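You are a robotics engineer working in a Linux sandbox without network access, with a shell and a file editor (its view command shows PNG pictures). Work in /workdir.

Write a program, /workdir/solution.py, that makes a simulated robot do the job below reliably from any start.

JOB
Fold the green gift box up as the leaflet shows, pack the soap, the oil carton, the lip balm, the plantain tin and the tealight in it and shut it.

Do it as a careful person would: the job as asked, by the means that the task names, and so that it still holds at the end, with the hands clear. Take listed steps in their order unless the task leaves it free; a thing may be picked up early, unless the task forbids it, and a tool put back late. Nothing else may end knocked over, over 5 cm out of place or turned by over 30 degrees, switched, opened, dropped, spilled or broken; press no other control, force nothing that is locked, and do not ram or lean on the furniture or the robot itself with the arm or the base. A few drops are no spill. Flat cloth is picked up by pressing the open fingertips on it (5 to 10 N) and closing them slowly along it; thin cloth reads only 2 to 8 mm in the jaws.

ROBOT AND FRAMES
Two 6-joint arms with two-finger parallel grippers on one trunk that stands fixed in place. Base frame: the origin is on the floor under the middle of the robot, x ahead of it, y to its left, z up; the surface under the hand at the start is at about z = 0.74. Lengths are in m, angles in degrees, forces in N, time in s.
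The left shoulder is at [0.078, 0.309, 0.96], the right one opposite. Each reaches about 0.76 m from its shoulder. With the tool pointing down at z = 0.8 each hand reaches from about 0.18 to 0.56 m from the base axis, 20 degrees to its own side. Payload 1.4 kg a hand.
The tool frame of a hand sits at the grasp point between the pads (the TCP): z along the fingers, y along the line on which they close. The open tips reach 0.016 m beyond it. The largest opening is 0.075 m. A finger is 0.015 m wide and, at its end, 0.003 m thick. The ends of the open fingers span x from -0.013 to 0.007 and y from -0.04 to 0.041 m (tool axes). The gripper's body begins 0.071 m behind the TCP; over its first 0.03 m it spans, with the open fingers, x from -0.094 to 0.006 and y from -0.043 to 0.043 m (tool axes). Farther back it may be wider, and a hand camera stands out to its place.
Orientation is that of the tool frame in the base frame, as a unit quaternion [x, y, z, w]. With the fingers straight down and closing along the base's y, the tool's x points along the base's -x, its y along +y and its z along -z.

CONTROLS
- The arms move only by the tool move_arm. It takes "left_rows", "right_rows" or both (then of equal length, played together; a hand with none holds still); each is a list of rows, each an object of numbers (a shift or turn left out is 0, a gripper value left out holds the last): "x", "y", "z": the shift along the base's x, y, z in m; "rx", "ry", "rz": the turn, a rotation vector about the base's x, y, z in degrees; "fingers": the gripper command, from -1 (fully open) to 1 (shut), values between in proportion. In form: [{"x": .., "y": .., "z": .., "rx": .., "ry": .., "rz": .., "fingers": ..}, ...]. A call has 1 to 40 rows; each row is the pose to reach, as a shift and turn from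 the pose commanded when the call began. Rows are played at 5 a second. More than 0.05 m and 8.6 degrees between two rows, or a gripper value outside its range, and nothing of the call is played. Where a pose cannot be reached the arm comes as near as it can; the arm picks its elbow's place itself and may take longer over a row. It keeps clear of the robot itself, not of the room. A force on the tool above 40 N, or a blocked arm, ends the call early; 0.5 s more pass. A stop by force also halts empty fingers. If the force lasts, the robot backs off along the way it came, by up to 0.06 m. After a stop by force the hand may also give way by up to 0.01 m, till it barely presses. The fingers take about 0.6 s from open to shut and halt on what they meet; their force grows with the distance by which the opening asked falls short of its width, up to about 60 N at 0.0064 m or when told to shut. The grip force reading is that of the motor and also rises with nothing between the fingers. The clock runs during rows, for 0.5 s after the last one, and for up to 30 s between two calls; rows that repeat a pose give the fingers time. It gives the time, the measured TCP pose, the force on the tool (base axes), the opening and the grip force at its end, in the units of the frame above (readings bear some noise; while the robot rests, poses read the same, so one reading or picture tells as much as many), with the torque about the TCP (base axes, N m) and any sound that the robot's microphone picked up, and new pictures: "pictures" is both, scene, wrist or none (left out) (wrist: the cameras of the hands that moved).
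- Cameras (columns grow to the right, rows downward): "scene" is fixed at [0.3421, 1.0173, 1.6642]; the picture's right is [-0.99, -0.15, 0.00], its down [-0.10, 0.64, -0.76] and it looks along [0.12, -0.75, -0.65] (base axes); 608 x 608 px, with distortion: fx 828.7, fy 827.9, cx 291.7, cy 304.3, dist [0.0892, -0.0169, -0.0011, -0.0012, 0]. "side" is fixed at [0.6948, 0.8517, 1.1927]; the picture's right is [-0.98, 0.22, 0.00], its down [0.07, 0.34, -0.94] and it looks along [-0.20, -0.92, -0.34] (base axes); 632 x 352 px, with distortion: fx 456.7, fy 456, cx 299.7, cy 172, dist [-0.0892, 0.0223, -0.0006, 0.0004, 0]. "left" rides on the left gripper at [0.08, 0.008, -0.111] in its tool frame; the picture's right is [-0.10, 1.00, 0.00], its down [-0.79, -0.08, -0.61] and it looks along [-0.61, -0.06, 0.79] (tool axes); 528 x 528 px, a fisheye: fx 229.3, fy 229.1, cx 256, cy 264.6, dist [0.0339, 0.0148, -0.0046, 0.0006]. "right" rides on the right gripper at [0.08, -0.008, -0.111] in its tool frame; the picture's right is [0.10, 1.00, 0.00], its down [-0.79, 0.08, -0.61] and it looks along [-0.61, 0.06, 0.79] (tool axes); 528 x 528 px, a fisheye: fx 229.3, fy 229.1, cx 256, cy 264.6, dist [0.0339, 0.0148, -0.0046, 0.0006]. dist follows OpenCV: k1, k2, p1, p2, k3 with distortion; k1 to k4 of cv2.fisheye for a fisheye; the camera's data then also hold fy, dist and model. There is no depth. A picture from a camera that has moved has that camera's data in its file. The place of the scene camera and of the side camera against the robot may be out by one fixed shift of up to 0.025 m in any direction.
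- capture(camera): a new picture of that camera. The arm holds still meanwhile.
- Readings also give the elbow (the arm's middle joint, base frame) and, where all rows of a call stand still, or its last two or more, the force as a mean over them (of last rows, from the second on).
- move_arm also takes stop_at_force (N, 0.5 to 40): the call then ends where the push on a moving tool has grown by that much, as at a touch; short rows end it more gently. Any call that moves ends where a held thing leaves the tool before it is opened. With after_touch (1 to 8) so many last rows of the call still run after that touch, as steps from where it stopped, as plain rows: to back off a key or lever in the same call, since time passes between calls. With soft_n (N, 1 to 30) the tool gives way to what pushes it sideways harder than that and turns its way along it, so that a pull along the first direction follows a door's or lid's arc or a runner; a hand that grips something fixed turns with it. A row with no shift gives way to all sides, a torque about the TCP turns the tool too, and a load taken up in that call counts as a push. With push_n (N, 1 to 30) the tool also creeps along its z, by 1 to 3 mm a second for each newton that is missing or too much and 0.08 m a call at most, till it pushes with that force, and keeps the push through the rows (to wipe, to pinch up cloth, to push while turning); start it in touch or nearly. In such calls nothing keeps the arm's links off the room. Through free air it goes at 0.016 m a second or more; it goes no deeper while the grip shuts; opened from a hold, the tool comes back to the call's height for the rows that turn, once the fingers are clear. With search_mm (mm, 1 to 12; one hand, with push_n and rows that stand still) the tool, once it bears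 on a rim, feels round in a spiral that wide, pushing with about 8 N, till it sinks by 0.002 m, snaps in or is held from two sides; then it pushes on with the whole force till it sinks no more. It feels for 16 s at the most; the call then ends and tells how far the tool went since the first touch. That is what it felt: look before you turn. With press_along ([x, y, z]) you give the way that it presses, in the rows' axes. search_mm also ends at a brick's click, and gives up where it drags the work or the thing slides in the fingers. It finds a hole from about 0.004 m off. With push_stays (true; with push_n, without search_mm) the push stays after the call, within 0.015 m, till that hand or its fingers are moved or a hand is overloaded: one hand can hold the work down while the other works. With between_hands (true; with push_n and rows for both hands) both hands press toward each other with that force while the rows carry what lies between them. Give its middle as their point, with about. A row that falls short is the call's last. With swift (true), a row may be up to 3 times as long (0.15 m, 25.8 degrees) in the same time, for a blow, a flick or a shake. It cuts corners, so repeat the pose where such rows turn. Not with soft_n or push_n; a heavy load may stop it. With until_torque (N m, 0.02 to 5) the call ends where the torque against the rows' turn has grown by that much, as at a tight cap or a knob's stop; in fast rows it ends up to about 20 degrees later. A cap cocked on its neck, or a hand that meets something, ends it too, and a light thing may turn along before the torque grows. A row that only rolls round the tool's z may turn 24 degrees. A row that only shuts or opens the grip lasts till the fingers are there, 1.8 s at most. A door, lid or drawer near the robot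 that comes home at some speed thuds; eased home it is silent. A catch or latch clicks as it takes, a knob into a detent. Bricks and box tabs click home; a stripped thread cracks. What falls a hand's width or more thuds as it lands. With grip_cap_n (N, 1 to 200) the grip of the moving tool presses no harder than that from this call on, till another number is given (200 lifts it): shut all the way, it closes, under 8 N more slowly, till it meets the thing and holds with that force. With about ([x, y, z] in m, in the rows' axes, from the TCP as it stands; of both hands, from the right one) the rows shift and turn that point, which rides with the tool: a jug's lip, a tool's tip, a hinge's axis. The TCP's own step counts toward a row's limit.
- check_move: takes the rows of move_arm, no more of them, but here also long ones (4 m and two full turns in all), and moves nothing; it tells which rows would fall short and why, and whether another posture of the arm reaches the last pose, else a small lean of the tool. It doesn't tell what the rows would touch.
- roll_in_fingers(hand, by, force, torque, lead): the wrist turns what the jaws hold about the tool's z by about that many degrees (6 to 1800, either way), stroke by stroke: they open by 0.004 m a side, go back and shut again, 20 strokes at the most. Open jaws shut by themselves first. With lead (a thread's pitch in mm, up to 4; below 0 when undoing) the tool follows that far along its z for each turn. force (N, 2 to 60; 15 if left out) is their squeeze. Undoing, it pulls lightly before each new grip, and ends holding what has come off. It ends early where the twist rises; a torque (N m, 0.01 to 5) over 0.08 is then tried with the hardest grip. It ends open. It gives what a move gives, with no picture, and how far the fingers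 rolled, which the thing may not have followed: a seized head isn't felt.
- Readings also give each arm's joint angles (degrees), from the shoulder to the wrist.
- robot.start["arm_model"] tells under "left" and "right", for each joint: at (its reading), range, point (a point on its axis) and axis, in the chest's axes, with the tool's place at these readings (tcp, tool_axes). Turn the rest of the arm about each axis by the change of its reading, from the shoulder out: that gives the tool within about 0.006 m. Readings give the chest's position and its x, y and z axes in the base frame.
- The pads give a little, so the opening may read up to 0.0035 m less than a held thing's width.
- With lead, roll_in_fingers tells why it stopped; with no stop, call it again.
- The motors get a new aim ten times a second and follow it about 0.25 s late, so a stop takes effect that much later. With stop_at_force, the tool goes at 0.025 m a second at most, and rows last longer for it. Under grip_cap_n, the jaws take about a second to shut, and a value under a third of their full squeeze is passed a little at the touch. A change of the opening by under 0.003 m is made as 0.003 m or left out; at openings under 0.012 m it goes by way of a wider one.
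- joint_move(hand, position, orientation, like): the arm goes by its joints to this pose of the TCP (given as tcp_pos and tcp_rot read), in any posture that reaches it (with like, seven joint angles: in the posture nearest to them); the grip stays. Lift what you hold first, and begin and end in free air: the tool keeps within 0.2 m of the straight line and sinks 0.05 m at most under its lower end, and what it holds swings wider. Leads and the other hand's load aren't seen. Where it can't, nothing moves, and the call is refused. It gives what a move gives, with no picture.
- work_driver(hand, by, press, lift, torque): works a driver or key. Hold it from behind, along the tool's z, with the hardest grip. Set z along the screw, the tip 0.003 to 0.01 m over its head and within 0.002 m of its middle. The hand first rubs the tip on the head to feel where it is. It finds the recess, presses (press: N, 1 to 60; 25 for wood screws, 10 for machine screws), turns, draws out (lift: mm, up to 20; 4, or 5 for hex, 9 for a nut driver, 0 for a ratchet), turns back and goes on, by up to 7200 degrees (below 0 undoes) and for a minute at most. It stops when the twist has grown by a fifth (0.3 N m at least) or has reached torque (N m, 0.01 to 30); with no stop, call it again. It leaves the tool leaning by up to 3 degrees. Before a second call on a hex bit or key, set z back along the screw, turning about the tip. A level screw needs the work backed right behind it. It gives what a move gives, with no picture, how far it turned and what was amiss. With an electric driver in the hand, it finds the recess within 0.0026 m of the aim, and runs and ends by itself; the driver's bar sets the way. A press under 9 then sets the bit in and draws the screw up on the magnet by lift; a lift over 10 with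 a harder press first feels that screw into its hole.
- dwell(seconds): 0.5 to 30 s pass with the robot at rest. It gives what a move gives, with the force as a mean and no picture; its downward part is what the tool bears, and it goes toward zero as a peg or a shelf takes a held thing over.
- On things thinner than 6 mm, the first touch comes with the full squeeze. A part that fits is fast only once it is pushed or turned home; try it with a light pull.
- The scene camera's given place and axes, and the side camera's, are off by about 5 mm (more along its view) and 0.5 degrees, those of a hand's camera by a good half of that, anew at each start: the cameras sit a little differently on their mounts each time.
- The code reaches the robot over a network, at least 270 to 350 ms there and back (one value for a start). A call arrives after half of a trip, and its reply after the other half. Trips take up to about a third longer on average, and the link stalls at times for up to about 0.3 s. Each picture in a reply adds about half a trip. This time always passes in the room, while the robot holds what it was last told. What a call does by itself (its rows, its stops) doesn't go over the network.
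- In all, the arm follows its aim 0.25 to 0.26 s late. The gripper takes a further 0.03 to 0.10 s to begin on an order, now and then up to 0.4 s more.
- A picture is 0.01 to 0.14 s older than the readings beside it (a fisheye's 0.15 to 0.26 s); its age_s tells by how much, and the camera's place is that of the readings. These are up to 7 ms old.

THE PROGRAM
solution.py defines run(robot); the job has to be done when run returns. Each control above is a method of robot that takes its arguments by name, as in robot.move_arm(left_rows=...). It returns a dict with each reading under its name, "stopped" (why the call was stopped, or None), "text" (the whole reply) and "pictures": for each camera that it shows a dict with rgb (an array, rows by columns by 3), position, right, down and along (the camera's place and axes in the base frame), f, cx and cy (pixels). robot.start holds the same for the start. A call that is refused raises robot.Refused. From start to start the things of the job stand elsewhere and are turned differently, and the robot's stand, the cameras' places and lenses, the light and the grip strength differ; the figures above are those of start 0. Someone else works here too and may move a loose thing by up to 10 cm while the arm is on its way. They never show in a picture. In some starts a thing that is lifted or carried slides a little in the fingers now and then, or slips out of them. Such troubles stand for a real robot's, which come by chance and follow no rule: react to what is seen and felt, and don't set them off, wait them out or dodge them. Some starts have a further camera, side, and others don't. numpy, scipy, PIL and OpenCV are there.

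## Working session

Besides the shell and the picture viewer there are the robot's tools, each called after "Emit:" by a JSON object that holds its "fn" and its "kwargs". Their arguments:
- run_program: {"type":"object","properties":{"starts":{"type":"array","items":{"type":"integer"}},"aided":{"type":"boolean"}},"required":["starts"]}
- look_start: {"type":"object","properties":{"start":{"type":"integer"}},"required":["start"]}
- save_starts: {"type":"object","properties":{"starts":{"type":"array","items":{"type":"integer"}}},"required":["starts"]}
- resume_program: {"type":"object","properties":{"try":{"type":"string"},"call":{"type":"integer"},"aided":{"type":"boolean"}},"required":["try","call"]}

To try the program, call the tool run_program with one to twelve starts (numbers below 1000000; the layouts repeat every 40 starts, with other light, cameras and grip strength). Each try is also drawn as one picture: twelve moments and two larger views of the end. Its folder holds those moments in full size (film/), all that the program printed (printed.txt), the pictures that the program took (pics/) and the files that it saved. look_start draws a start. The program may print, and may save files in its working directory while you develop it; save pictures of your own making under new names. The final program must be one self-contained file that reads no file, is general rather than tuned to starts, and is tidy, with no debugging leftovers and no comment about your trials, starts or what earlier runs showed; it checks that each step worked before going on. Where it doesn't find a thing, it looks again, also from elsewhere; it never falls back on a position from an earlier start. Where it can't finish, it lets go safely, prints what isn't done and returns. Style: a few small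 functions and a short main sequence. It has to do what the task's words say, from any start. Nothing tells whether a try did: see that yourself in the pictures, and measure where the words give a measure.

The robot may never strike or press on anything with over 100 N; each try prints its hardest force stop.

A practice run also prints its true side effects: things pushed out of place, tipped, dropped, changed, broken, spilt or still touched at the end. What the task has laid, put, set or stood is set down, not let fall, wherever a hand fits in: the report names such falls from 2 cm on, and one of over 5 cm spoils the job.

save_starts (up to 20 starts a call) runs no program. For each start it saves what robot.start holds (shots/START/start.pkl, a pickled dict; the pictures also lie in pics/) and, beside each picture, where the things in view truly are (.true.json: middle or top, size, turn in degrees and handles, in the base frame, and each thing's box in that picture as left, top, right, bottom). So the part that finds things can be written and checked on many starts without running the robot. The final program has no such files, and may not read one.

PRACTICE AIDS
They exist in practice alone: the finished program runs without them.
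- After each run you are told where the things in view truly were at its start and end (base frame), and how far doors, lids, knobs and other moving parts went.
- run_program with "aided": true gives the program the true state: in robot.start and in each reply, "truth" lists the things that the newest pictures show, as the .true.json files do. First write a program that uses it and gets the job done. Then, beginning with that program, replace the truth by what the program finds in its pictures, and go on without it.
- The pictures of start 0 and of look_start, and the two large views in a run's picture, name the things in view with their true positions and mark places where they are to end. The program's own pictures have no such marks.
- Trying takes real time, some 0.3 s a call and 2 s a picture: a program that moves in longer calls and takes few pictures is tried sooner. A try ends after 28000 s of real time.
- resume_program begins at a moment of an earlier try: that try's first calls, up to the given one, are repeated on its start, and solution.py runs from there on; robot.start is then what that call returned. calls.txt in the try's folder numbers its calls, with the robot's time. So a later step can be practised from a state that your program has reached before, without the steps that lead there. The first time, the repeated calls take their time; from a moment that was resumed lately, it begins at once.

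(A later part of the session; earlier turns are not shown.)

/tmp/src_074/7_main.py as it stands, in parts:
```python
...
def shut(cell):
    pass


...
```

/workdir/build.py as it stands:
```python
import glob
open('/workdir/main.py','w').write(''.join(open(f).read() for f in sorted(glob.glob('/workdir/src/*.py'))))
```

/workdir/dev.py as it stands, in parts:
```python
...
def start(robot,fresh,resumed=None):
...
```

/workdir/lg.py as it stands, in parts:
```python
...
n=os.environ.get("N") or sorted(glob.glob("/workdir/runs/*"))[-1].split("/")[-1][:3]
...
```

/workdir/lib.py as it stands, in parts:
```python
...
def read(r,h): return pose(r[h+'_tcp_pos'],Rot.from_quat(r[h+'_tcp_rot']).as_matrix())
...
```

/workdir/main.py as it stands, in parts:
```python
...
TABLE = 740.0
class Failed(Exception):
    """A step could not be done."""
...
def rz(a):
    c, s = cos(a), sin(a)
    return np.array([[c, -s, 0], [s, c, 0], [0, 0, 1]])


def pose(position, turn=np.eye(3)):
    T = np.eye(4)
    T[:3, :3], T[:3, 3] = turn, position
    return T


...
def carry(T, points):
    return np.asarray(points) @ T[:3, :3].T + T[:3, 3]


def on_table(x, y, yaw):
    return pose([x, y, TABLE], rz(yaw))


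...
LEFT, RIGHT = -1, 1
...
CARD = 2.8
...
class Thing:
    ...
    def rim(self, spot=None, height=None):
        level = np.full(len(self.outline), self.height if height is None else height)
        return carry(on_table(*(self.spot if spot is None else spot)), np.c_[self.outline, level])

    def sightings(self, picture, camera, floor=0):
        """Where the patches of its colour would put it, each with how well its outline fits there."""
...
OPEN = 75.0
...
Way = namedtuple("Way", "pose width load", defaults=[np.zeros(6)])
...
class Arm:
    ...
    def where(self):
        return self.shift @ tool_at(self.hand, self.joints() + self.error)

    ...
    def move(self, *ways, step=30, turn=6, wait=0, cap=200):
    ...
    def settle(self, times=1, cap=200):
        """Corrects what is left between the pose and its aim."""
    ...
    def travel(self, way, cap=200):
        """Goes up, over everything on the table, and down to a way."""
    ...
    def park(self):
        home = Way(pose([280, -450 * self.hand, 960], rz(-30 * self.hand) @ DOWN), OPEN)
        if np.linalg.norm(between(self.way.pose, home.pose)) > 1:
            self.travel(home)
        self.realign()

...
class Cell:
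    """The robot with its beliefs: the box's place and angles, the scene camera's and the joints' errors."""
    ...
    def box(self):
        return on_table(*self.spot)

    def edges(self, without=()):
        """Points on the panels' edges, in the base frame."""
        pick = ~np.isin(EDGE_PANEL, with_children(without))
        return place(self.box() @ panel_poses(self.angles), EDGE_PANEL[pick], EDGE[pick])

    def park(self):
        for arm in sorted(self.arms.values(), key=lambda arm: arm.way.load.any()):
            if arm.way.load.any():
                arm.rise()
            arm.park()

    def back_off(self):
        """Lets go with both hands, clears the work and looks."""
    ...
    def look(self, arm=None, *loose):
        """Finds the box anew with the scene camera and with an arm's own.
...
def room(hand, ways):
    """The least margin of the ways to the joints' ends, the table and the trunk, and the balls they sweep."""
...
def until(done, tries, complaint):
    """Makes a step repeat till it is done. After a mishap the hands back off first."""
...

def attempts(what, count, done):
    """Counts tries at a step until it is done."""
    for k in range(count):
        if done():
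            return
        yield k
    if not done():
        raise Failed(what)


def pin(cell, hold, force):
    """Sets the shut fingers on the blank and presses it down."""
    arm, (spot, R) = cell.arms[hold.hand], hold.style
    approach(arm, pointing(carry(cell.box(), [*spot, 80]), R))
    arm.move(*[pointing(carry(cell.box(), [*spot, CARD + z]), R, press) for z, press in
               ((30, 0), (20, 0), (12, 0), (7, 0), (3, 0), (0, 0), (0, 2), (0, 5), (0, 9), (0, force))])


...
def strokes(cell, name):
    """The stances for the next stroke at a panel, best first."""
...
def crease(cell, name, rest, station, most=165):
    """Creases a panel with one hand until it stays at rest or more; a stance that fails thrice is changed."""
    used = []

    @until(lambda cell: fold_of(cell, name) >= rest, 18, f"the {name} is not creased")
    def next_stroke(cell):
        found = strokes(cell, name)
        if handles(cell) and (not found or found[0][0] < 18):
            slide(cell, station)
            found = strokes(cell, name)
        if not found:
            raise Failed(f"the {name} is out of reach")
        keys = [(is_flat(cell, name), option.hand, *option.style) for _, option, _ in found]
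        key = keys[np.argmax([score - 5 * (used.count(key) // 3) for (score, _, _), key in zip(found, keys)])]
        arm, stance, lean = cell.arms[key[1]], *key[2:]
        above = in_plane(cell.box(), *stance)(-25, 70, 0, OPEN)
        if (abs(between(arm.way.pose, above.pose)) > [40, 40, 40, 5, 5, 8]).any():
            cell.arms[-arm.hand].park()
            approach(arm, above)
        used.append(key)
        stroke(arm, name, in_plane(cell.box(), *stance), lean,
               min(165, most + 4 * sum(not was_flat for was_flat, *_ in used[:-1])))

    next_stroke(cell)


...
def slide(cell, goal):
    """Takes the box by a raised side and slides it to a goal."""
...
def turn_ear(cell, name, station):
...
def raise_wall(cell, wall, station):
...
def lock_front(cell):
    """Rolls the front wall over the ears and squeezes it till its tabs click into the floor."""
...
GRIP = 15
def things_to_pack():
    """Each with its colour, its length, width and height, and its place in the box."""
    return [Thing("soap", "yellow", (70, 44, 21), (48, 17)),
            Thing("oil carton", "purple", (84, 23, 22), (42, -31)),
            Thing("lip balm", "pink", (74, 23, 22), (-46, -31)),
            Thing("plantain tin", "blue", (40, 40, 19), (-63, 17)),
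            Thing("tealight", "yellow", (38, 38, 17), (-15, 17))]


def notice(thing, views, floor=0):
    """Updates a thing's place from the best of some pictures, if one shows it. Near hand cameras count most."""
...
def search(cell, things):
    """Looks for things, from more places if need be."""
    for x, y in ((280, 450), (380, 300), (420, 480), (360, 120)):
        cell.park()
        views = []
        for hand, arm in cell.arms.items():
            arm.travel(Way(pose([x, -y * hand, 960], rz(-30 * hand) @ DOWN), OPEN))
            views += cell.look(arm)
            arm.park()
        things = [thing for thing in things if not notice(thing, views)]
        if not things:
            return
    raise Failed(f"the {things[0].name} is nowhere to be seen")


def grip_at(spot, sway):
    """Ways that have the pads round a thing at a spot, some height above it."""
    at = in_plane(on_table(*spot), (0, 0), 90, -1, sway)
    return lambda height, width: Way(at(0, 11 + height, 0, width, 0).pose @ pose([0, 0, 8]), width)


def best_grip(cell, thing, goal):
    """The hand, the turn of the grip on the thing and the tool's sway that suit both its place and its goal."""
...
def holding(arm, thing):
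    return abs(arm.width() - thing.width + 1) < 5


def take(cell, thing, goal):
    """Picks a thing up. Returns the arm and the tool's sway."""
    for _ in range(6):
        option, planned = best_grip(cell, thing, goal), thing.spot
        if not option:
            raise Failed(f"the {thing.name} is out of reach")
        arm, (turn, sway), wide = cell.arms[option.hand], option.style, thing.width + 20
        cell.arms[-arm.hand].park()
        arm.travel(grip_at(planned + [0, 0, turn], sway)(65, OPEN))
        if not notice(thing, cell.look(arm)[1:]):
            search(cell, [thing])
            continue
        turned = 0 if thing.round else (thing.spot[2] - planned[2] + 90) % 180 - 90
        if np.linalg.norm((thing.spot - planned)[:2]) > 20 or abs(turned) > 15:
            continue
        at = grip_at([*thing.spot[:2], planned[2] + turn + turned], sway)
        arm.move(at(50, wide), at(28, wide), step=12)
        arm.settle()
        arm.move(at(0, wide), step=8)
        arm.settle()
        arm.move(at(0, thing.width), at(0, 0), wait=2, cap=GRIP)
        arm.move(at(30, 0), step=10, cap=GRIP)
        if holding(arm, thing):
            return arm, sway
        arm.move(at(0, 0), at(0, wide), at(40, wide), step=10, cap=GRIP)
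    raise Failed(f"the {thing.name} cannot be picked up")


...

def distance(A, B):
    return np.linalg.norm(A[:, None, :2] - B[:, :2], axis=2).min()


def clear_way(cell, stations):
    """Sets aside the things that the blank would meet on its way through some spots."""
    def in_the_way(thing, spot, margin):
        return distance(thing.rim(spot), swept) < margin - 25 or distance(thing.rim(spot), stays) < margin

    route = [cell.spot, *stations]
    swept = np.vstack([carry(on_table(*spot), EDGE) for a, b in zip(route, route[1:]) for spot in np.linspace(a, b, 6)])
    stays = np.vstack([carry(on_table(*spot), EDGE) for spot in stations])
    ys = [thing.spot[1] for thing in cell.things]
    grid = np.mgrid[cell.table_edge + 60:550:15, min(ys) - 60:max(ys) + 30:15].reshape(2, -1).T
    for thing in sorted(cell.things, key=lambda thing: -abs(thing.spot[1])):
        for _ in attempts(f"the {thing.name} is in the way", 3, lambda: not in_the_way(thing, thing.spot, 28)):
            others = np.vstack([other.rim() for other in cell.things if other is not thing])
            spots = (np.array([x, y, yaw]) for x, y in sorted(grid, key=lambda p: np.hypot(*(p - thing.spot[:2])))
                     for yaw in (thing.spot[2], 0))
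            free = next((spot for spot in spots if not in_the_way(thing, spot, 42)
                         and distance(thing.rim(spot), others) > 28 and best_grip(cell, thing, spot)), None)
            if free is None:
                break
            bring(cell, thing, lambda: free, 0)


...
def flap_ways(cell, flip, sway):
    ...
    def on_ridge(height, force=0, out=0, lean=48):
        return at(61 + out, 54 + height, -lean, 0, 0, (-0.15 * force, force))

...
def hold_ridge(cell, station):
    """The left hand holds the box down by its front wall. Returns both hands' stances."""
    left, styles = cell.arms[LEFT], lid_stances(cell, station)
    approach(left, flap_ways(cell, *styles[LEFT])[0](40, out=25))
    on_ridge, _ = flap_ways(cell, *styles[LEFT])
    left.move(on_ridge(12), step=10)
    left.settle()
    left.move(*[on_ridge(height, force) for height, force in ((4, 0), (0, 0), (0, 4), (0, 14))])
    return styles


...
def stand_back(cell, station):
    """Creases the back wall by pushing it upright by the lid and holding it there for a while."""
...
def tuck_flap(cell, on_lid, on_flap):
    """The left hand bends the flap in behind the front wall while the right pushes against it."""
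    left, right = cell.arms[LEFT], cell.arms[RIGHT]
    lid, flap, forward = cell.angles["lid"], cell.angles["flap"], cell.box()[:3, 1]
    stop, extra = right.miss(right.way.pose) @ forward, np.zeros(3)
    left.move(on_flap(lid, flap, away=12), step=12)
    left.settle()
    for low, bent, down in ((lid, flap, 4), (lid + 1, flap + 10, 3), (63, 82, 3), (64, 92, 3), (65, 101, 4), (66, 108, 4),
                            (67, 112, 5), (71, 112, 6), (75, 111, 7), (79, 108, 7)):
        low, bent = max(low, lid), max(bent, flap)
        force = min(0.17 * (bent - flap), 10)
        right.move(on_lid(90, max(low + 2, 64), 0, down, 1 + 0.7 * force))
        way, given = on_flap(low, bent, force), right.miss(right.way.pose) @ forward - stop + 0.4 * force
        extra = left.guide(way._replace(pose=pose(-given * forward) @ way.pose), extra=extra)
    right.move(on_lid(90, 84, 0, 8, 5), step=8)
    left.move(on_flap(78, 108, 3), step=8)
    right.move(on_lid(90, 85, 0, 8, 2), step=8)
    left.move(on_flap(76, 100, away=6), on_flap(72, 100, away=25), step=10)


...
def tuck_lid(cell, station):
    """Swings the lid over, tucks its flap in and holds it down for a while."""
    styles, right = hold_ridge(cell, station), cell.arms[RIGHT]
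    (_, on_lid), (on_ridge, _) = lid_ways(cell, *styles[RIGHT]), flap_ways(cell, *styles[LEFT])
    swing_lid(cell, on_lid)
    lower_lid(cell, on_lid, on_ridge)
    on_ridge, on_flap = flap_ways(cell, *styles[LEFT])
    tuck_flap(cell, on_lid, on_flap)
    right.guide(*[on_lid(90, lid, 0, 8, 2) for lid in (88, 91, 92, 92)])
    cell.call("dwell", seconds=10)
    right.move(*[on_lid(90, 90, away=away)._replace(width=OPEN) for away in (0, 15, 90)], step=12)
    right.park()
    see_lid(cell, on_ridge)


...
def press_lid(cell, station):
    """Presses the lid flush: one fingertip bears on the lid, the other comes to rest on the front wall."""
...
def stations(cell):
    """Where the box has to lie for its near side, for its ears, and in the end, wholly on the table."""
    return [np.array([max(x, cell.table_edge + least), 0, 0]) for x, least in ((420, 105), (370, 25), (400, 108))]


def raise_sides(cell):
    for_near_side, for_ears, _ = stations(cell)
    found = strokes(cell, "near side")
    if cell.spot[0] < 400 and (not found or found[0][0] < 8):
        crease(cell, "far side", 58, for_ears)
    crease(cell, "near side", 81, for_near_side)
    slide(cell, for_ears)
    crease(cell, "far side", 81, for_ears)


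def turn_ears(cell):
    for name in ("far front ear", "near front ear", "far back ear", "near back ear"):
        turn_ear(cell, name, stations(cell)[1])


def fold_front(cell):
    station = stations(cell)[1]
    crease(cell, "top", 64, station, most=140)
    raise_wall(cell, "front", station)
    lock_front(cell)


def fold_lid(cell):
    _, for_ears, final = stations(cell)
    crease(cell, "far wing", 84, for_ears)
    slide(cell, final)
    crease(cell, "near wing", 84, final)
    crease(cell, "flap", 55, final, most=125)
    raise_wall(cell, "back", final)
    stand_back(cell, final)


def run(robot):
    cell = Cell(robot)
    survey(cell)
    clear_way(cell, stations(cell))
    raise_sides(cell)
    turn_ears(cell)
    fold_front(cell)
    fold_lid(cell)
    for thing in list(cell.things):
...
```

```bash
cd /workdir; python3 - <<'E'
p='src/6_pack.py'; s=open(p).read()
s=s.replace('(420, 480), (360, 120)):','(420, 480), (360, 20)):')
a=s.index('def take('); b=s.index('def distance(')
s=s[:a]+'''def floor_at(cell, spot):
    """How far above the table a thing lies at a spot."""
    u, v, _ = carry(np.linalg.inv(cell.box()), [*spot[:2], TABLE])
    return CARD if abs(u) < 100 and abs(v) < 66 else 0


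def take(cell, thing, goal):
    """Picks a thing up. Returns the arm and the tool's sway."""
    for _ in range(6):
        option, planned, floor = best_grip(cell, thing, goal), thing.spot, floor_at(cell, thing.spot)
        if not option:
            raise Failed(f"the {thing.name} is out of reach")
        arm, (turn, sway), wide = cell.arms[option.hand], option.style, thing.width + (12 if floor else 20)
        cell.arms[-arm.hand].park()
        arm.travel(grip_at(planned + [0, 0, turn], sway)(70, OPEN))
        if not notice(thing, cell.look(arm)[1:], floor):
            search(cell, [thing])
            continue
        turned = 0 if thing.round else (thing.spot[2] - planned[2] + 90) % 180 - 90
        if np.linalg.norm((thing.spot - planned)[:2]) > 20 or abs(turned) > 15:
            continue
        at = grip_at([*thing.spot[:2], planned[2] + turn + turned], sway)
        arm.move(at(55, wide), at(floor + 26, wide), step=12)
        arm.settle()
        arm.move(at(floor, wide), step=8)
        arm.settle()
        arm.move(at(floor, thing.width), at(floor, 0), wait=2, cap=GRIP)
        arm.move(at(floor + 30, 0), step=10, cap=GRIP)
        if holding(arm, thing):
            return arm, sway
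        arm.move(at(floor, 0), at(floor, wide), at(60, wide), step=10, cap=GRIP)
    raise Failed(f"the {thing.name} cannot be picked up")


def slip(arm, thing, view):
    """How far a held thing is off the middle of the pads, less what the hand's picture leaves in doubt."""
    middle = carry(arm.where(), [0, 0, 8])
    fit, spot = max(thing.sightings(*view, middle[2] - TABLE - 11), key=lambda seen: seen[0], default=(0, middle))
    off = spot[:2] - middle[:2]
    size = np.linalg.norm(off)
    return np.r_[off * (1 - 12 * (1 - fit) / size), 0] if fit > 0.5 and 12 * (1 - fit) < size < 35 else np.zeros(3)


def bring(cell, thing, goal):
    """Carries a thing to the spot that goal gives, sets it down and looks where it is."""
    arm, sway = take(cell, thing, goal())
    arm.travel(grip_at(goal(), sway)(70, 0), cap=GRIP)
    off = slip(arm, thing, cell.look(arm)[1])
    at, wide, floor = grip_at(goal() - off, sway), thing.width + 9, floor_at(cell, goal())
    if holding(arm, thing):
        for height in (floor + 28, floor + 5):
            arm.move(at(height, 0), step=8, cap=GRIP)
            arm.settle(cap=GRIP)
        arm.move(at(floor - 2, 0), wait=1, cap=GRIP)
        arm.move(at(floor - 1, wide), at(floor + 26, wide), at(70, wide), step=10, cap=GRIP)
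    arm.move(at(70, OPEN))
    if not notice(thing, cell.look(arm)[1:], floor):
        search(cell, [thing])


'''+s[b:]
a=s.index('def clear_way(')
s=s[:a]+'''def recheck(cell):
    """Finds anew the things that the scene camera shows to have moved."""
    cell.park()
    views, moved = cell.look(), []
    for thing in cell.things:
        before = thing.spot
        if notice(thing, views) and np.linalg.norm((thing.spot - before)[:2]) > 20:
            moved.append(thing)
        thing.spot = before
    if moved:
        search(cell, moved)


def clear_way(cell, stations):
    """Sets aside the things that the blank would meet on its way through some spots."""
    def in_the_way(thing, spot, margin):
        return distance(thing.rim(spot), swept) < margin - 25 or distance(thing.rim(spot), stays) < margin

    recheck(cell)
    route, outline = [cell.spot, *stations], carry(np.linalg.inv(cell.box()), cell.edges())
    swept = np.vstack([carry(on_table(*spot), outline) for a, b in zip(route, route[1:]) for spot in np.linspace(a, b, 6)])
    stays = np.vstack([carry(on_table(*spot), outline) for spot in stations])
    ys = [thing.spot[1] for thing in cell.things]
    grid = np.mgrid[cell.table_edge + 60:550:15, min(ys) - 60:max(ys) + 30:15].reshape(2, -1).T
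    for thing in sorted(cell.things, key=lambda thing: -abs(thing.spot[1])):
        for _ in range(3):
            if not in_the_way(thing, thing.spot, 28):
                break
            others = np.vstack([other.rim() for other in cell.things if other is not thing])
            spots = (np.array([x, y, yaw]) for x, y in sorted(grid, key=lambda p: np.hypot(*(p - thing.spot[:2])))
                     for yaw in (thing.spot[2], 0))
            free = next((spot for spot in spots if not in_the_way(thing, spot, 42)
                         and distance(thing.rim(spot), others) > 28 and best_grip(cell, thing, spot)), None)
            if free is None:
                break
            try:
                bring(cell, thing, lambda: free)
            except Blocked:
                cell.back_off()


def is_packed(cell, thing):
    """Whether a thing lies in the box, clear of where the wings and the flap come down."""
    u, v, _ = carry(np.linalg.inv(cell.box()), thing.rim()).T
    return abs(u).max() < 92 and -66 < v.min() and v.max() < 50


@until(is_packed, 5, "the {.name} is not in the box")
def pack(cell, thing):
    bring(cell, thing, lambda: np.array([*carry(cell.box(), [*thing.slot, 0])[:2], cell.spot[2]]))

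'''
s=s.replace('(48, 17)','(49, 16)').replace('(42, -31)','(44, -32)').replace('(-46, -31)','(-48, -32)').replace('(-63, 17)','(-64, 16)').replace('(-15, 17)','(-15, 16)')
open(p,'w').write(s)

p='src/5_fold.py'; s=open(p).read()
a=s.index('def attempts('); b=s.index('def pin(')
s=s[:a]+s[b:]
s=s.replace('>= rest, 18,','>= rest, 30,')
open(p,'w').write(s)

p='src/7_main.py'; s=open(p).read()
s=s.replace('(-0.15 * force, force))','(-0.22 * force, force))').replace('(0, 4), (0, 14))])','(0, 4), (0, 17))])')
s=s.replace('''(63, 82, 3), (64, 92, 3), (65, 101, 4), (66, 108, 4),
                            (67, 112, 5), (71, 112, 6), (75, 111, 7), (79, 108, 7)):''','''(63, 82, 3), (64, 91, 3), (65, 99, 4), (66, 105, 4),
                            (67, 107, 5), (71, 107, 6), (75, 107, 7), (79, 106, 7)):''').replace('min(0.17 * (bent - flap), 10)','min(0.14 * (bent - flap), 8)')
s=s.replace('for lid in (88, 91, 92, 92)])','for lid in (88, 91, 92)])')
a=s.index('def raise_sides(')
s=s[:a]+'''def raise_sides(cell):
    clear_way(cell, stations(cell))
    for_near_side, for_ears, _ = stations(cell)
    found = strokes(cell, "near side")
    if cell.spot[0] < 400 and (not found or found[0][0] < 8):
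        crease(cell, "far side", 58, for_ears)
    crease(cell, "near side", 81, for_near_side)
    slide(cell, for_ears)
    crease(cell, "far side", 81, for_ears)


def turn_ears(cell):
    clear_way(cell, stations(cell)[1:])
    for name in ("far front ear", "near front ear", "far back ear", "near back ear"):
        turn_ear(cell, name, stations(cell)[1])


def fold_front(cell):
    clear_way(cell, stations(cell)[1:])
    crease(cell, "top", 64, stations(cell)[1], most=140)
    raise_wall(cell, "front", stations(cell)[1])
    lock_front(cell)


def fold_lid(cell):
    _, for_ears, final = stations(cell)
    clear_way(cell, [for_ears, final])
    crease(cell, "far wing", 84, for_ears)
    slide(cell, final)
    crease(cell, "near wing", 84, final)
    crease(cell, "flap", 55, final, most=125)
    raise_wall(cell, "back", final)
    stand_back(cell, final)


def pack_things(cell):
    recheck(cell)
    for thing in cell.things:
        pack(cell, thing)
    arm = cell.arms[LEFT]
    cell.park()
    arm.travel(grip_at(cell.spot + [20, 0, 0], 0)(110, OPEN))
    views = cell.look(arm)[1:]
    for thing in cell.things:
        notice(thing, views, CARD)
        pack(cell, thing)


def shut_lid(cell):
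    tuck_lid(cell, stations(cell)[2])
    press_lid(cell, stations(cell)[2])


STEPS = {"finding the blank and the things": survey, "raising the sides": raise_sides, "turning the ears in": turn_ears,
         "locking the front wall": fold_front, "folding the lid": fold_lid, "packing": pack_things, "shutting": shut_lid}


def run(robot):
    cell, to_do = Cell(robot), list(STEPS)
    try:
        while to_do:
            STEPS[to_do[0]](cell)
            to_do.pop(0)
        print("The box is folded, packed and shut.")
    except (Failed, robot.Refused) as trouble:
        with suppress(Failed, robot.Refused):
            cell.back_off()
        print(f"Stopped because {trouble}. Not done: {', '.join(to_do)}.")
'''
open(p,'w').write(s)
E
python3 build.py; python3 -m pyflakes main.py; grep -n "cell.things" main.py; cat > /tmp/q8.py <<'E'
exec(open('/tmp/t2.py').read())
for x in (400,440,470):
    print(x,[round(M.room(h,[M.grip_at(np.array([x+20,0,0]),0)(110,75)])[0]) for h in (-1,1)], [round(M.room(h,[M.Way(M.pose([a,-b*h,960],M.rz(-30*h)@M.DOWN),75)])[0]) for h in (-1,1) for a,b in ((280, 450), (380, 300), (420, 480), (360, 20))])
E
python3 /tmp/q8.py
```

```text
798:    balls += [(*p, -4) for thing in cell.things if thing.name not in without for p in thing.rim()]
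1331:    for thing in cell.things:
1349:    ys = [thing.spot[1] for thing in cell.things]
1351:    for thing in sorted(cell.things, key=lambda thing: -abs(thing.spot[1])):
1355:            others = np.vstack([other.rim() for other in cell.things if other is not thing])
1550:    cell.things = things
1596:    for thing in cell.things:
1602:    for thing in cell.things:
400 [14, 14] [33, 28, 3, 12, 33, 28, 3, 12]
440 [-19, -19] [33, 28, 3, 12, 33, 28, 3, 12]
470 [-43, -43] [33, 28, 3, 12, 33, 28, 3, 12]
python3.13: No module named pyflakes
```

```bash
cd /workdir; sed -i 's/arm.travel(grip_at(cell.spot + \[20, 0, 0\], 0)(110, OPEN))/arm.travel(grip_at([380, cell.spot[1], 0], 0)(120, OPEN))/' src/7_main.py; python3 build.py; cat > solution.py <<'E'
import sys; sys.path.insert(0,'/workdir')
import dev, main as M, numpy as np
def run(robot): dev.start(robot,M.run,None)
E
python3 - <<'E'
import ast,builtins
src=open('/workdir/main.py').read(); t=ast.parse(src)
names={n.id for n in ast.walk(t) if isinstance(n,ast.Name) and isinstance(n.ctx,ast.Load)}
defs={n.id for n in ast.walk(t) if isinstance(n,ast.Name) and isinstance(n.ctx,ast.Store)}|{n.name for n in ast.walk(t) if isinstance(n,(ast.FunctionDef,ast.ClassDef))}|{a.arg for n in ast.walk(t) if isinstance(n,ast.arguments) for a in n.args+n.kwonlyargs+[x for x in (n.vararg,n.kwarg) if x]}|{(a.asname or a.name) for n in ast.walk(t) if isinstance(n,(ast.Import,ast.ImportFrom)) for a in n.names}|{n.name for n in ast.walk(t) if isinstance(n,ast.ExceptHandler)}
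print('undefined',names-defs-set(dir(builtins)))
attrs={n.attr for n in ast.walk(t) if isinstance(n,ast.Attribute)}
print('unused',{n.name for n in ast.walk(t) if isinstance(n,ast.FunctionDef)}-names-attrs)
E
grep -n "STEPS" dev.py; cat lg.py
```

```text
undefined set()
unused {'__init__'}
"""lg.py REGEX [starts] [from-to]: lines of the newest run's logs"""
import sys,glob,re,os
n=os.environ.get("N") or sorted(glob.glob("/workdir/runs/*"))[-1].split("/")[-1][:3]
for d in sorted(glob.glob(f'/workdir/runs/{n}_*')):
    if len(sys.argv)>2 and sys.argv[2] and d.split('start')[-1] not in sys.argv[2].split(','): continue
    print('==',d[14:]); a,b=map(int,sys.argv[3].split('-')) if len(sys.argv)>3 else (0,9999); k=0
    for l in open(d+'/log.txt'):
        m=re.match(r'[mLS] (\d+)',l); k=int(m.group(1)) if m else k
        if re.search(sys.argv[1],l) and a<=k<=b: print(re.sub(r'\s+',' ',l).replace('[ ','[').replace(' ]',']')[:int(os.environ.get('W',170))])
```

Emit:
{"fn": "run_program", "kwargs": {"starts": [28,30,17,36,9,23], "aided": true}}

```text
start 28: the program ran to its end; ended at 1928 s after 871 calls; force stops 0; side effects: none; picture: runs/087_start28/film.png
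truly, at the start (base frame, m): green gift box middle [0.413, -0.029, 0.741], turned 174.0 degrees; soap middle [0.339, 0.358, 0.75], turned 12.0 degrees; green gift box inside top [0.413, -0.031, 0.743], turned 174.0 degrees; oil carton middle [0.376, -0.43, 0.751], turned -76.0 degrees; lip balm middle [0.392, -0.36, 0.751], turned -109.0 degrees; plantain tin middle [0.314, 0.284, 0.749], turned 90.0 degrees; tealight middle [0.443, 0.277, 0.748], turned -121.0 degrees; green gift box lid middle [0.395, -0.205, 0.741], turned to -0.0 degrees (shut 90.0, open 0.0); green gift box back wall middle [0.404, -0.12, 0.741], turned to -0.0 degrees (shut 90.0, open 0.0); green gift box right lid wing middle [0.28, -0.196, 0.741], turned to 0.0 degrees (shut 90.0, open 0.0); green gift box right back ear middle [0.279, -0.106, 0.741], turned to 0.0 degrees (shut 90.0, open 0.0); green gift box inner wall middle [0.428, 0.117, 0.741], turned to -0.0 degrees (shut 90.0, open 0.0); green gift box lid flap middle [0.387, -0.286, 0.741], turned to 0.0 degrees (shut 90.0, open 0.0); green gift box right front ear middle [0.297, 0.076, 0.741], turned to -0.0 degrees (shut 90.0, open 0.0); green gift box wall top middle [0.425, 0.09, 0.741], turned to -0.0 degrees (shut 90.0, open 0.0); green gift box front wall middle [0.422, 0.062, 0.741], turned to -0.0 degrees (shut 90.0, open 0.0)
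truly, at the end (base frame, m): green gift box middle [0.399, 0.005, 0.741], turned -180.0 degrees; soap middle [0.447, 0.024, 0.753], turned 89.0 degrees; green gift box inside top [0.399, 0.004, 0.743], turned -180.0 degrees; oil carton middle [0.437, -0.026, 0.754], turned -91.0 degrees; lip balm middle [0.347, -0.031, 0.754], turned -90.0 degrees; plantain tin middle [0.336, 0.024, 0.752], turned 99.0 degrees; tealight middle [0.384, 0.026, 0.751], turned -115.0 degrees; desk fan middle [0.391, 0.775, 1.099], turned -176.0 degrees; green gift box right front ear middle [0.326, 0.069, 0.766], turned to 89.6 degrees (shut 90.0, open 0.0); green gift box wall top middle [0.398, 0.069, 0.79], turned to 91.7 degrees (shut 90.0, open 0.0); green gift box front wall middle [0.398, 0.072, 0.766], turned to 89.4 degrees (shut 90.0, open 0.0); green gift box right back ear middle [0.325, -0.058, 0.766], turned to 89.4 degrees (shut 90.0, open 0.0); green gift box inner wall middle [0.398, 0.065, 0.766], turned to 87.5 degrees (shut 90.0, open 0.0)
truly, parts that move: green gift box lid turns from 90 (shut) to 0 (open) degrees: -0 at the start, -0.2 to 95.3 on the way, 95.3 at the end; green gift box back wall turns from 90 (shut) to 0 (open) degrees: -0 at the start, -0.6 to 90.5 on the way, 87.8 at the end; green gift box right lid wing turns from 90 (shut) to 0 (open) degrees: 0 at the start, 0 to 143.7 on the way, 87.9 at the end; green gift box right back ear turns from 90 (shut) to 0 (open) degrees: 0 at the start, -4.5 to 149.3 on the way, 89.4 at the end; green gift box inner wall turns from 90 (shut) to 0 (open) degrees: -0 at the start, -3.4 to 109.5 on the way, 87.5 at the end; green gift box lid flap turns from 90 (shut) to 0 (open) degrees: 0 at the start, 0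 to 125.4 on the way, 84.4 at the end; green gift box right front ear turns from 90 (shut) to 0 (open) degrees: -0 at the start, -4.5 to 149.6 on the way, 89.6 at the end; green gift box wall top turns from 90 (shut) to 0 (open) degrees: -0 at the start, -0.4 to 134.4 on the way, 91.7 at the end
The box is folded, packed and shut.

start 30: the program ran to its end; ended at 3301 s after 1489 calls; force stops 1, the hardest at 40 N; side effects: none; picture: runs/087_start30/film.png
truly, at the start (base frame, m): green gift box middle [0.381, 0.021, 0.741], turned 174.0 degrees; soap middle [0.387, 0.396, 0.75], turned -95.0 degrees; green gift box inside top [0.381, 0.019, 0.743], turned 174.0 degrees; oil carton middle [0.372, -0.371, 0.751], turned -89.0 degrees; lip balm middle [0.363, -0.308, 0.751], turned -113.0 degrees; plantain tin middle [0.368, 0.312, 0.749], turned 64.0 degrees; tealight middle [0.44, 0.316, 0.748], turned -73.0 degrees; green gift box right back ear middle [0.247, -0.057, 0.741], turned to 0.0 degrees (shut 90.0, open 0.0); green gift box right side middle [0.255, 0.033, 0.741], turned to 0.0 degrees (shut 90.0, open 0.0); green gift box right lid wing middle [0.249, -0.147, 0.741], turned to 0.0 degrees (shut 90.0, open 0.0); green gift box back wall middle [0.372, -0.07, 0.741], turned to -0.0 degrees (shut 90.0, open 0.0); green gift box lid middle [0.364, -0.156, 0.741], turned to -0.0 degrees (shut 90.0, open 0.0); green gift box right front ear middle [0.264, 0.125, 0.741], turned to -0.0 degrees (shut 90.0, open 0.0); green gift box lid flap middle [0.356, -0.237, 0.741], turned to 0.0 degrees (shut 90.0, open 0.0); green gift box front wall middle [0.39, 0.112, 0.741], turned to -0.0 degrees (shut 90.0, open 0.0); green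 gift box inner wall middle [0.395, 0.167, 0.741], turned to -0.0 degrees (shut 90.0, open 0.0)
truly, at the end (base frame, m): green gift box middle [0.398, 0.014, 0.741], turned -178.0 degrees; soap middle [0.449, 0.034, 0.753], turned -88.0 degrees; green gift box inside top [0.398, 0.012, 0.743], turned -178.0 degrees; oil carton middle [0.438, -0.019, 0.754], turned -88.0 degrees; lip balm middle [0.348, -0.022, 0.754], turned -88.0 degrees; plantain tin middle [0.334, 0.029, 0.752], turned 64.0 degrees; tealight middle [0.383, 0.031, 0.751], turned -65.0 degrees; lid middle [0.13, 0.76, 0.974], turned -140.0 degrees; lavender oil bottle middle [0.13, 0.76, 0.94], turned -140.0 degrees; desk fan middle [0.391, 0.825, 1.099], turned -176.0 degrees; eucalyptus oil bottle middle [0.13, 0.83, 0.94], turned 180.0 degrees; green gift box right front ear middle [0.323, 0.074, 0.766], turned to 89.6 degrees (shut 90.0, open 0.0); green gift box wall top middle [0.395, 0.077, 0.79], turned to 91.2 degrees (shut 90.0, open 0.0); green gift box front wall middle [0.395, 0.081, 0.766], turned to 89.4 degrees (shut 90.0, open 0.0); green gift box inner wall middle [0.395, 0.073, 0.766], turned to 88.0 degrees (shut 90.0, open 0.0); green gift box lid flap middle [0.396, 0.069, 0.765], turned to 84.7 degrees (shut 90.0, open 0.0)
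truly, parts that move: green gift box right back ear turns from 90 (shut) to 0 (open) degrees: 0 at the start, -14.8 to 149.4 on the way, 89.5 at the end; green gift box right side turns from 90 (shut) to 0 (open) degrees: 0 at the start, 0 to 141.6 on the way, 89.7 at the end; green gift box right lid wing turns from 90 (shut) to 0 (open) degrees: 0 at the start, 0 to 143.2 on the way, 87.9 at the end; green gift box back wall turns from 90 (shut) to 0 (open) degrees: -0 at the start, -0.6 to 90.5 on the way, 87.6 at the end; green gift box lid turns from 90 (shut) to 0 (open) degrees: -0 at the start, -0.2 to 95 on the way, 95 at the end; green gift box right front ear turns from 90 (shut) to 0 (open) degrees: -0 at the start, -14.8 to 148.6 on the way, 89.6 at the end; green gift box lid flap turns from 90 (shut) to 0 (open) degrees: 0 at the start, 0 to 128.3 on the way, 84.7 at the end; green gift box front wall turns from 90 (shut) to 0 (open) degrees: -0 at the start, -1.1 to 91.3 on the way, 89.4 at the end
The box is folded, packed and shut.

start 17: the program ran to its end; ended at 2459 s after 1115 calls; force stops 0; side effects: none; picture: runs/087_start17/film.png
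truly, at the start (base frame, m): green gift box middle [0.38, -0.008, 0.741], turned -177.0 degrees; soap middle [0.382, 0.375, 0.75], turned -3.0 degrees; green gift box inside top [0.38, -0.01, 0.743], turned -177.0 degrees; oil carton middle [0.304, -0.481, 0.751], turned -119.0 degrees; lip balm middle [0.398, -0.369, 0.751], turned 54.0 degrees; plantain tin middle [0.309, 0.232, 0.749], turned 159.0 degrees; tealight middle [0.422, 0.267, 0.748], turned -64.0 degrees; green gift box lid middle [0.39, -0.185, 0.741], turned to -0.0 degrees (shut 90.0, open 0.0); green gift box inner wall middle [0.372, 0.138, 0.741], turned to -0.0 degrees (shut 90.0, open 0.0); green gift box wall top middle [0.373, 0.111, 0.741], turned to -0.0 degrees (shut 90.0, open 0.0); green gift box back wall middle [0.385, -0.099, 0.741], turned to -0.0 degrees (shut 90.0, open 0.0); green gift box right front ear middle [0.249, 0.077, 0.741], turned to -0.0 degrees (shut 90.0, open 0.0); green gift box front wall middle [0.375, 0.083, 0.741], turned to -0.0 degrees (shut 90.0, open 0.0); green gift box right lid wing middle [0.275, -0.195, 0.741], turned to 0.0 degrees (shut 90.0, open 0.0); green gift box lid flap middle [0.395, -0.267, 0.741], turned to 0.0 degrees (shut 90.0, open 0.0); green gift box right back ear middle [0.26, -0.106, 0.741], turned to 0.0 degrees (shut 90.0, open 0.0)
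truly, at the end (base frame, m): green gift box middle [0.395, 0.051, 0.741], turned -173.0 degrees; soap middle [0.445, 0.093, 0.753], turned -83.0 degrees; green gift box inside top [0.395, 0.05, 0.743], turned -173.0 degrees; oil carton middle [0.439, 0.057, 0.754], turned -83.0 degrees; lip balm middle [0.334, 0.049, 0.754], turned 108.0 degrees; plantain tin middle [0.327, 0.081, 0.752], turned 171.0 degrees; tealight middle [0.377, 0.088, 0.752], turned -53.0 degrees; lid middle [0.13, 0.71, 0.974], turned -140.0 degrees; green gift box lid flap middle [0.423, -0.184, 0.763], turned to 93.8 degrees (shut 90.0, open 0.0); green gift box right lid wing middle [0.317, -0.14, 0.762], turned to 78.6 degrees (shut 90.0, open 0.0); green gift box wall top middle [0.387, 0.114, 0.79], turned to 94.9 degrees (shut 90.0, open 0.0); green gift box right front ear middle [0.315, 0.106, 0.766], turned to 89.6 degrees (shut 90.0, open 0.0); green gift box front wall middle [0.387, 0.118, 0.766], turned to 89.4 degrees (shut 90.0, open 0.0); green gift box inner wall middle [0.388, 0.111, 0.766], turned to 84.2 degrees (shut 90.0, open 0.0); green gift box lid middle [0.416, -0.124, 0.744], turned to -5.4 degrees (shut 90.0, open 0.0); green gift box left front ear middle [0.459, 0.123, 0.766], turned to 89.6 degrees (shut 90.0, open 0.0)
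truly, parts that move: green gift box lid turns from 90 (shut) to 0 (open) degrees: -0 at the start, -5.4 to 80.1 on the way, -5.4 at the end; green gift box inner wall turns from 90 (shut) to 0 (open) degrees: -0 at the start, -2.1 to 105.6 on the way, 84.2 at the end; green gift box wall top turns from 90 (shut) to 0 (open) degrees: -0 at the start, -0.3 to 138.9 on the way, 94.9 at the end; green gift box back wall turns from 90 (shut) to 0 (open) degrees: -0 at the start, -0.6 to 90.6 on the way, 4.3 at the end; green gift box right front ear turns from 90 (shut) to 0 (open) degrees: -0 at the start, -14.5 to 149.8 on the way, 89.6 at the end; green gift box front wall turns from 90 (shut) to 0 (open) degrees: -0 at the start, -1.4 to 91.3 on the way, 89.4 at the end; green gift box right lid wing turns from 90 (shut) to 0 (open) degrees: 0 at the start, 0 to 145.1 on the way, 78.6 at the end; green gift box lid flap turns from 90 (shut) to 0 (open) degrees: 0 at the start, 0 to 162.8 on the way, 93.8 at the end
Stopped because the lid's flap is not tucked in. Not done: shutting.

start 36: the program ran to its end; ended at 1961 s after 925 calls; force stops 0; side effects: none; picture: runs/087_start36/film.png
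truly, at the start (base frame, m): green gift box middle [0.394, -0.103, 0.741], turned 160.0 degrees; soap middle [0.365, 0.305, 0.75], turned -100.0 degrees; green gift box inside top [0.394, -0.105, 0.743], turned 160.0 degrees; oil carton middle [0.372, -0.458, 0.751], turned -80.0 degrees; lip balm middle [0.388, -0.408, 0.751], turned -90.0 degrees; plantain tin middle [0.292, 0.226, 0.749], turned -100.0 degrees; tealight middle [0.415, 0.19, 0.748], turned 2.0 degrees; green gift box back wall middle [0.363, -0.189, 0.741], turned to -0.0 degrees (shut 90.0, open 0.0); green gift box lid middle [0.334, -0.27, 0.741], turned to -0.0 degrees (shut 90.0, open 0.0); green gift box right back ear middle [0.245, -0.146, 0.741], turned to 0.0 degrees (shut 90.0, open 0.0); green gift box left back ear middle [0.482, -0.231, 0.741], turned to 0.0 degrees (shut 90.0, open 0.0); green gift box right side middle [0.275, -0.061, 0.741], turned to 0.0 degrees (shut 90.0, open 0.0); green gift box right lid wing middle [0.225, -0.234, 0.741], turned to 0.0 degrees (shut 90.0, open 0.0); green gift box left lid wing middle [0.442, -0.312, 0.741], turned to 0.0 degrees (shut 90.0, open 0.0); green gift box left side middle [0.513, -0.146, 0.741], turned to 0.0 degrees (shut 90.0, open 0.0); green gift box right front ear middle [0.307, 0.026, 0.741], turned to -0.0 degrees (shut 90.0, open 0.0)
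truly, at the end (base frame, m): green gift box middle [0.402, 0.003, 0.741], turned 180.0 degrees; soap middle [0.448, 0.021, 0.753], turned -90.0 degrees; green gift box inside top [0.402, 0.001, 0.743], turned 180.0 degrees; oil carton middle [0.442, -0.031, 0.754], turned -90.0 degrees; lip balm middle [0.351, -0.032, 0.754], turned -90.0 degrees; plantain tin middle [0.337, 0.022, 0.752], turned -104.0 degrees; tealight middle [0.387, 0.021, 0.751], turned -9.0 degrees; lid middle [0.13, 0.66, 0.974], turned -140.0 degrees; lavender oil bottle middle [0.13, 0.66, 0.94], turned -140.0 degrees; green gift box right front ear middle [0.33, 0.066, 0.766], turned to 89.6 degrees (shut 90.0, open 0.0); green gift box wall top middle [0.402, 0.066, 0.79], turned to 90.6 degrees (shut 90.0, open 0.0); green gift box front wall middle [0.402, 0.069, 0.766], turned to 89.4 degrees (shut 90.0, open 0.0); green gift box right back ear middle [0.328, -0.061, 0.766], turned to 89.4 degrees (shut 90.0, open 0.0); green gift box inner wall middle [0.402, 0.062, 0.766], turned to 88.6 degrees (shut 90.0, open 0.0)
truly, parts that move: green gift box back wall turns from 90 (shut) to 0 (open) degrees: -0 at the start, -0.8 to 90.5 on the way, 87.6 at the end; green gift box lid turns from 90 (shut) to 0 (open) degrees: -0 at the start, -0.1 to 95.5 on the way, 95.5 at the end; green gift box right back ear turns from 90 (shut) to 0 (open) degrees: 0 at the start, -12.1 to 149.3 on the way, 89.4 at the end; green gift box left back ear turns from 90 (shut) to 0 (open) degrees: 0 at the start, -17.2 to 149.4 on the way, 89.4 at the end; green gift box right side turns from 90 (shut) to 0 (open) degrees: 0 at the start, 0 to 140.4 on the way, 89.8 at the end; green gift box right lid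 wing turns from 90 (shut) to 0 (open) degrees: 0 at the start, 0 to 145.8 on the way, 87.9 at the end; green gift box left lid wing turns from 90 (shut) to 0 (open) degrees: 0 at the start, 0 to 156.9 on the way, 91.8 at the end; green gift box left side turns from 90 (shut) to 0 (open) degrees: 0 at the start, 0 to 142.2 on the way, 89.3 at the end
The box is folded, packed and shut.

start 9: the program ran to its end; ended at 1269 s after 545 calls; force stops 2, the hardest at 40 N; side effects: none; picture: runs/087_start9/film.png
truly, at the start (base frame, m): green gift box middle [0.495, 0.099, 0.741], turned 179.0 degrees; soap middle [0.488, 0.404, 0.75], turned -78.0 degrees; green gift box inside top [0.495, 0.097, 0.743], turned 179.0 degrees; oil carton middle [0.49, -0.421, 0.751], turned -178.0 degrees; lip balm middle [0.514, -0.318, 0.751], turned -112.0 degrees; plantain tin middle [0.484, 0.324, 0.749], turned 115.0 degrees; tealight middle [0.589, 0.324, 0.748], turned -91.0 degrees; lid middle [0.28, 0.76, 0.974], turned -140.0 degrees; lavender oil bottle middle [0.28, 0.76, 0.94], turned -140.0 degrees; green gift box right lid wing middle [0.376, -0.079, 0.741], turned to 0.0 degrees (shut 90.0, open 0.0); green gift box right back ear middle [0.367, 0.011, 0.741], turned to 0.0 degrees (shut 90.0, open 0.0); lid middle [0.28, 0.83, 0.974], turned 180.0 degrees; eucalyptus oil bottle middle [0.28, 0.83, 0.94], turned 180.0 degrees; green gift box right side middle [0.369, 0.102, 0.741], turned to 0.0 degrees (shut 90.0, open 0.0); green gift box lid middle [0.492, -0.078, 0.741], turned to -0.0 degrees (shut 90.0, open 0.0); green gift box lid flap middle [0.49, -0.16, 0.741], turned to 0.0 degrees (shut 90.0, open 0.0)
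truly, at the end (base frame, m): green gift box middle [0.46, -0.001, 0.742], turned -180.0 degrees; soap middle [0.488, 0.404, 0.75], turned -78.0 degrees; green gift box inside top [0.46, -0.003, 0.743], turned -180.0 degrees; oil carton middle [0.49, -0.421, 0.751], turned -178.0 degrees; lip balm middle [0.507, -0.334, 0.751], turned -89.0 degrees; plantain tin middle [0.484, 0.324, 0.749], turned 115.0 degrees; tealight middle [0.589, 0.324, 0.748], turned -91.0 degrees; lid middle [0.28, 0.76, 0.974], turned -140.0 degrees; lavender oil bottle middle [0.28, 0.76, 0.94], turned -140.0 degrees; green gift box lid flap middle [0.462, -0.26, 0.742], turned to 0.5 degrees (shut 90.0, open 0.0); green gift box right lid wing middle [0.346, -0.182, 0.742], turned to 0.0 degrees (shut 90.0, open 0.0); lid middle [0.28, 0.83, 0.974], turned 180.0 degrees; eucalyptus oil bottle middle [0.28, 0.83, 0.94], turned 180.0 degrees; green gift box lid middle [0.461, -0.178, 0.742], turned to 0.2 degrees (shut 90.0, open 0.0); green gift box left lid wing middle [0.557, -0.181, 0.76], turned to 92.9 degrees (shut 90.0, open 0.0); green gift box right back ear middle [0.386, -0.068, 0.766], turned to 81.8 degrees (shut 90.0, open 0.0)
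truly, parts that move: green gift box right lid wing turns from 90 (shut) to 0 (open) degrees: 0 at the start, 0 to 0 on the way, 0 at the end; green gift box right back ear turns from 90 (shut) to 0 (open) degrees: 0 at the start, -1.5 to 150 on the way, 81.8 at the end; green gift box right side turns from 90 (shut) to 0 (open) degrees: 0 at the start, 0 to 134.6 on the way, 89.2 at the end; green gift box lid turns from 90 (shut) to 0 (open) degrees: -0 at the start, -0.5 to 0.2 on the way, 0.2 at the end; green gift box lid flap turns from 90 (shut) to 0 (open) degrees: 0 at the start, 0 to 0.5 on the way, 0.5 at the end; green gift box right front ear turns from 90 (shut) to 0 (open) degrees: -0 at the start, -1.5 to 149.6 on the way, 89.6 at the end; green gift box inner wall turns from 90 (shut) to 0 (open) degrees: -0 at the start, -4.6 to 109.3 on the way, 98.7 at the end; green gift box wall top turns from 90 (shut) to 0 (open) degrees: -0 at the start, -0.5 to 139.1 on the way, 80.4 at the end
Stopped because the near wing is out of reach. Not done: folding the lid, packing, shutting.

start 23: the program ran to its end; ended at 253 s after 137 calls; force stops 0; side effects: none; picture: runs/087_start23/film.png
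truly, at the start (base frame, m): green gift box middle [0.318, 0.046, 0.741], turned -158.0 degrees; soap middle [0.326, 0.35, 0.75], turned -95.0 degrees; green gift box inside top [0.319, 0.044, 0.743], turned -158.0 degrees; oil carton middle [0.308, -0.407, 0.751], turned -61.0 degrees; lip balm middle [0.296, -0.325, 0.751], turned 49.0 degrees; plantain tin middle [0.243, 0.257, 0.749], turned -135.0 degrees; tealight middle [0.402, 0.271, 0.748], turned -81.0 degrees; green gift box front wall middle [0.284, 0.13, 0.741], turned to -0.0 degrees (shut 90.0, open 0.0); green gift box wall top middle [0.274, 0.156, 0.741], turned to -0.0 degrees (shut 90.0, open 0.0); green gift box inner wall middle [0.264, 0.182, 0.741], turned to -0.0 degrees (shut 90.0, open 0.0); green gift box left front ear middle [0.401, 0.178, 0.741], turned to -0.0 degrees (shut 90.0, open 0.0); green gift box left side middle [0.435, 0.092, 0.741], turned to 0.0 degrees (shut 90.0, open 0.0); green gift box right front ear middle [0.167, 0.085, 0.741], turned to -0.0 degrees (shut 90.0, open 0.0); green gift box right side middle [0.201, -0.001, 0.741], turned to 0.0 degrees (shut 90.0, open 0.0); green gift box back wall middle [0.352, -0.039, 0.741], turned to -0.0 degrees (shut 90.0, open 0.0); green gift box left back ear middle [0.469, 0.008, 0.741], turned to 0.0 degrees (shut 90.0, open 0.0)
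truly, at the end (base frame, m): green gift box middle [0.417, -0.009, 0.742], turned -175.0 degrees; soap middle [0.326, 0.35, 0.75], turned -95.0 degrees; green gift box inside top [0.417, -0.01, 0.743], turned -175.0 degrees; oil carton middle [0.308, -0.407, 0.751], turned -61.0 degrees; lip balm middle [0.289, -0.331, 0.751], turned 90.0 degrees; plantain tin middle [0.243, 0.257, 0.749], turned -135.0 degrees; tealight middle [0.402, 0.271, 0.748], turned -81.0 degrees; green gift box lid flap middle [0.437, -0.267, 0.741], turned to 0.0 degrees (shut 90.0, open 0.0); green gift box right lid wing middle [0.316, -0.197, 0.742], turned to 0.1 degrees (shut 90.0, open 0.0); green gift box lid middle [0.431, -0.185, 0.742], turned to -0.0 degrees (shut 90.0, open 0.0); green gift box inner wall middle [0.405, 0.138, 0.742], turned to -0.0 degrees (shut 90.0, open 0.0); green gift box right back ear middle [0.298, -0.109, 0.742], turned to 0.3 degrees (shut 90.0, open 0.0); green gift box wall top middle [0.407, 0.11, 0.742], turned to -0.0 degrees (shut 90.0, open 0.0); green gift box right front ear middle [0.284, 0.074, 0.742], turned to 0.2 degrees (shut 90.0, open 0.0); green gift box back wall middle [0.424, -0.1, 0.742], turned to -0.0 degrees (shut 90.0, open 0.0); green gift box left lid wing middle [0.546, -0.179, 0.742], turned to 0.2 degrees (shut 90.0, open 0.0)
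truly, parts that move: green gift box front wall turns from 90 (shut) to 0 (open) degrees: -0 at the start, -0 to 0.8 on the way, 0.1 at the end; green gift box wall top turns from 90 (shut) to 0 (open) degrees: -0 at the start, -0 to -0 on the way, -0 at the end; green gift box inner wall turns from 90 (shut) to 0 (open) degrees: -0 at the start, -0 to -0 on the way, -0 at the end; green gift box left front ear turns from 90 (shut) to 0 (open) degrees: -0 at the start, -26.8 to -0 on the way, -9.4 at the end; green gift box left side turns from 90 (shut) to 0 (open) degrees: 0 at the start, 0 to 145.9 on the way, 86.5 at the end; green gift box right front ear turns from 90 (shut) to 0 (open) degrees: -0 at the start, -0 to 0.2 on the way, 0.2 at the end; green gift box right side turns from 90 (shut) to 0 (open) degrees: 0 at the start, 0 to 0.1 on the way, 0.1 at the end; green gift box back wall turns from 90 (shut) to 0 (open) degrees: -0 at the start, -0.1 to 0.4 on the way, -0 at the end
Stopped because the box cannot be slid into reach. Not done: raising the sides, turning the ears in, locking the front wall, folding the lid, packing, shutting.
```

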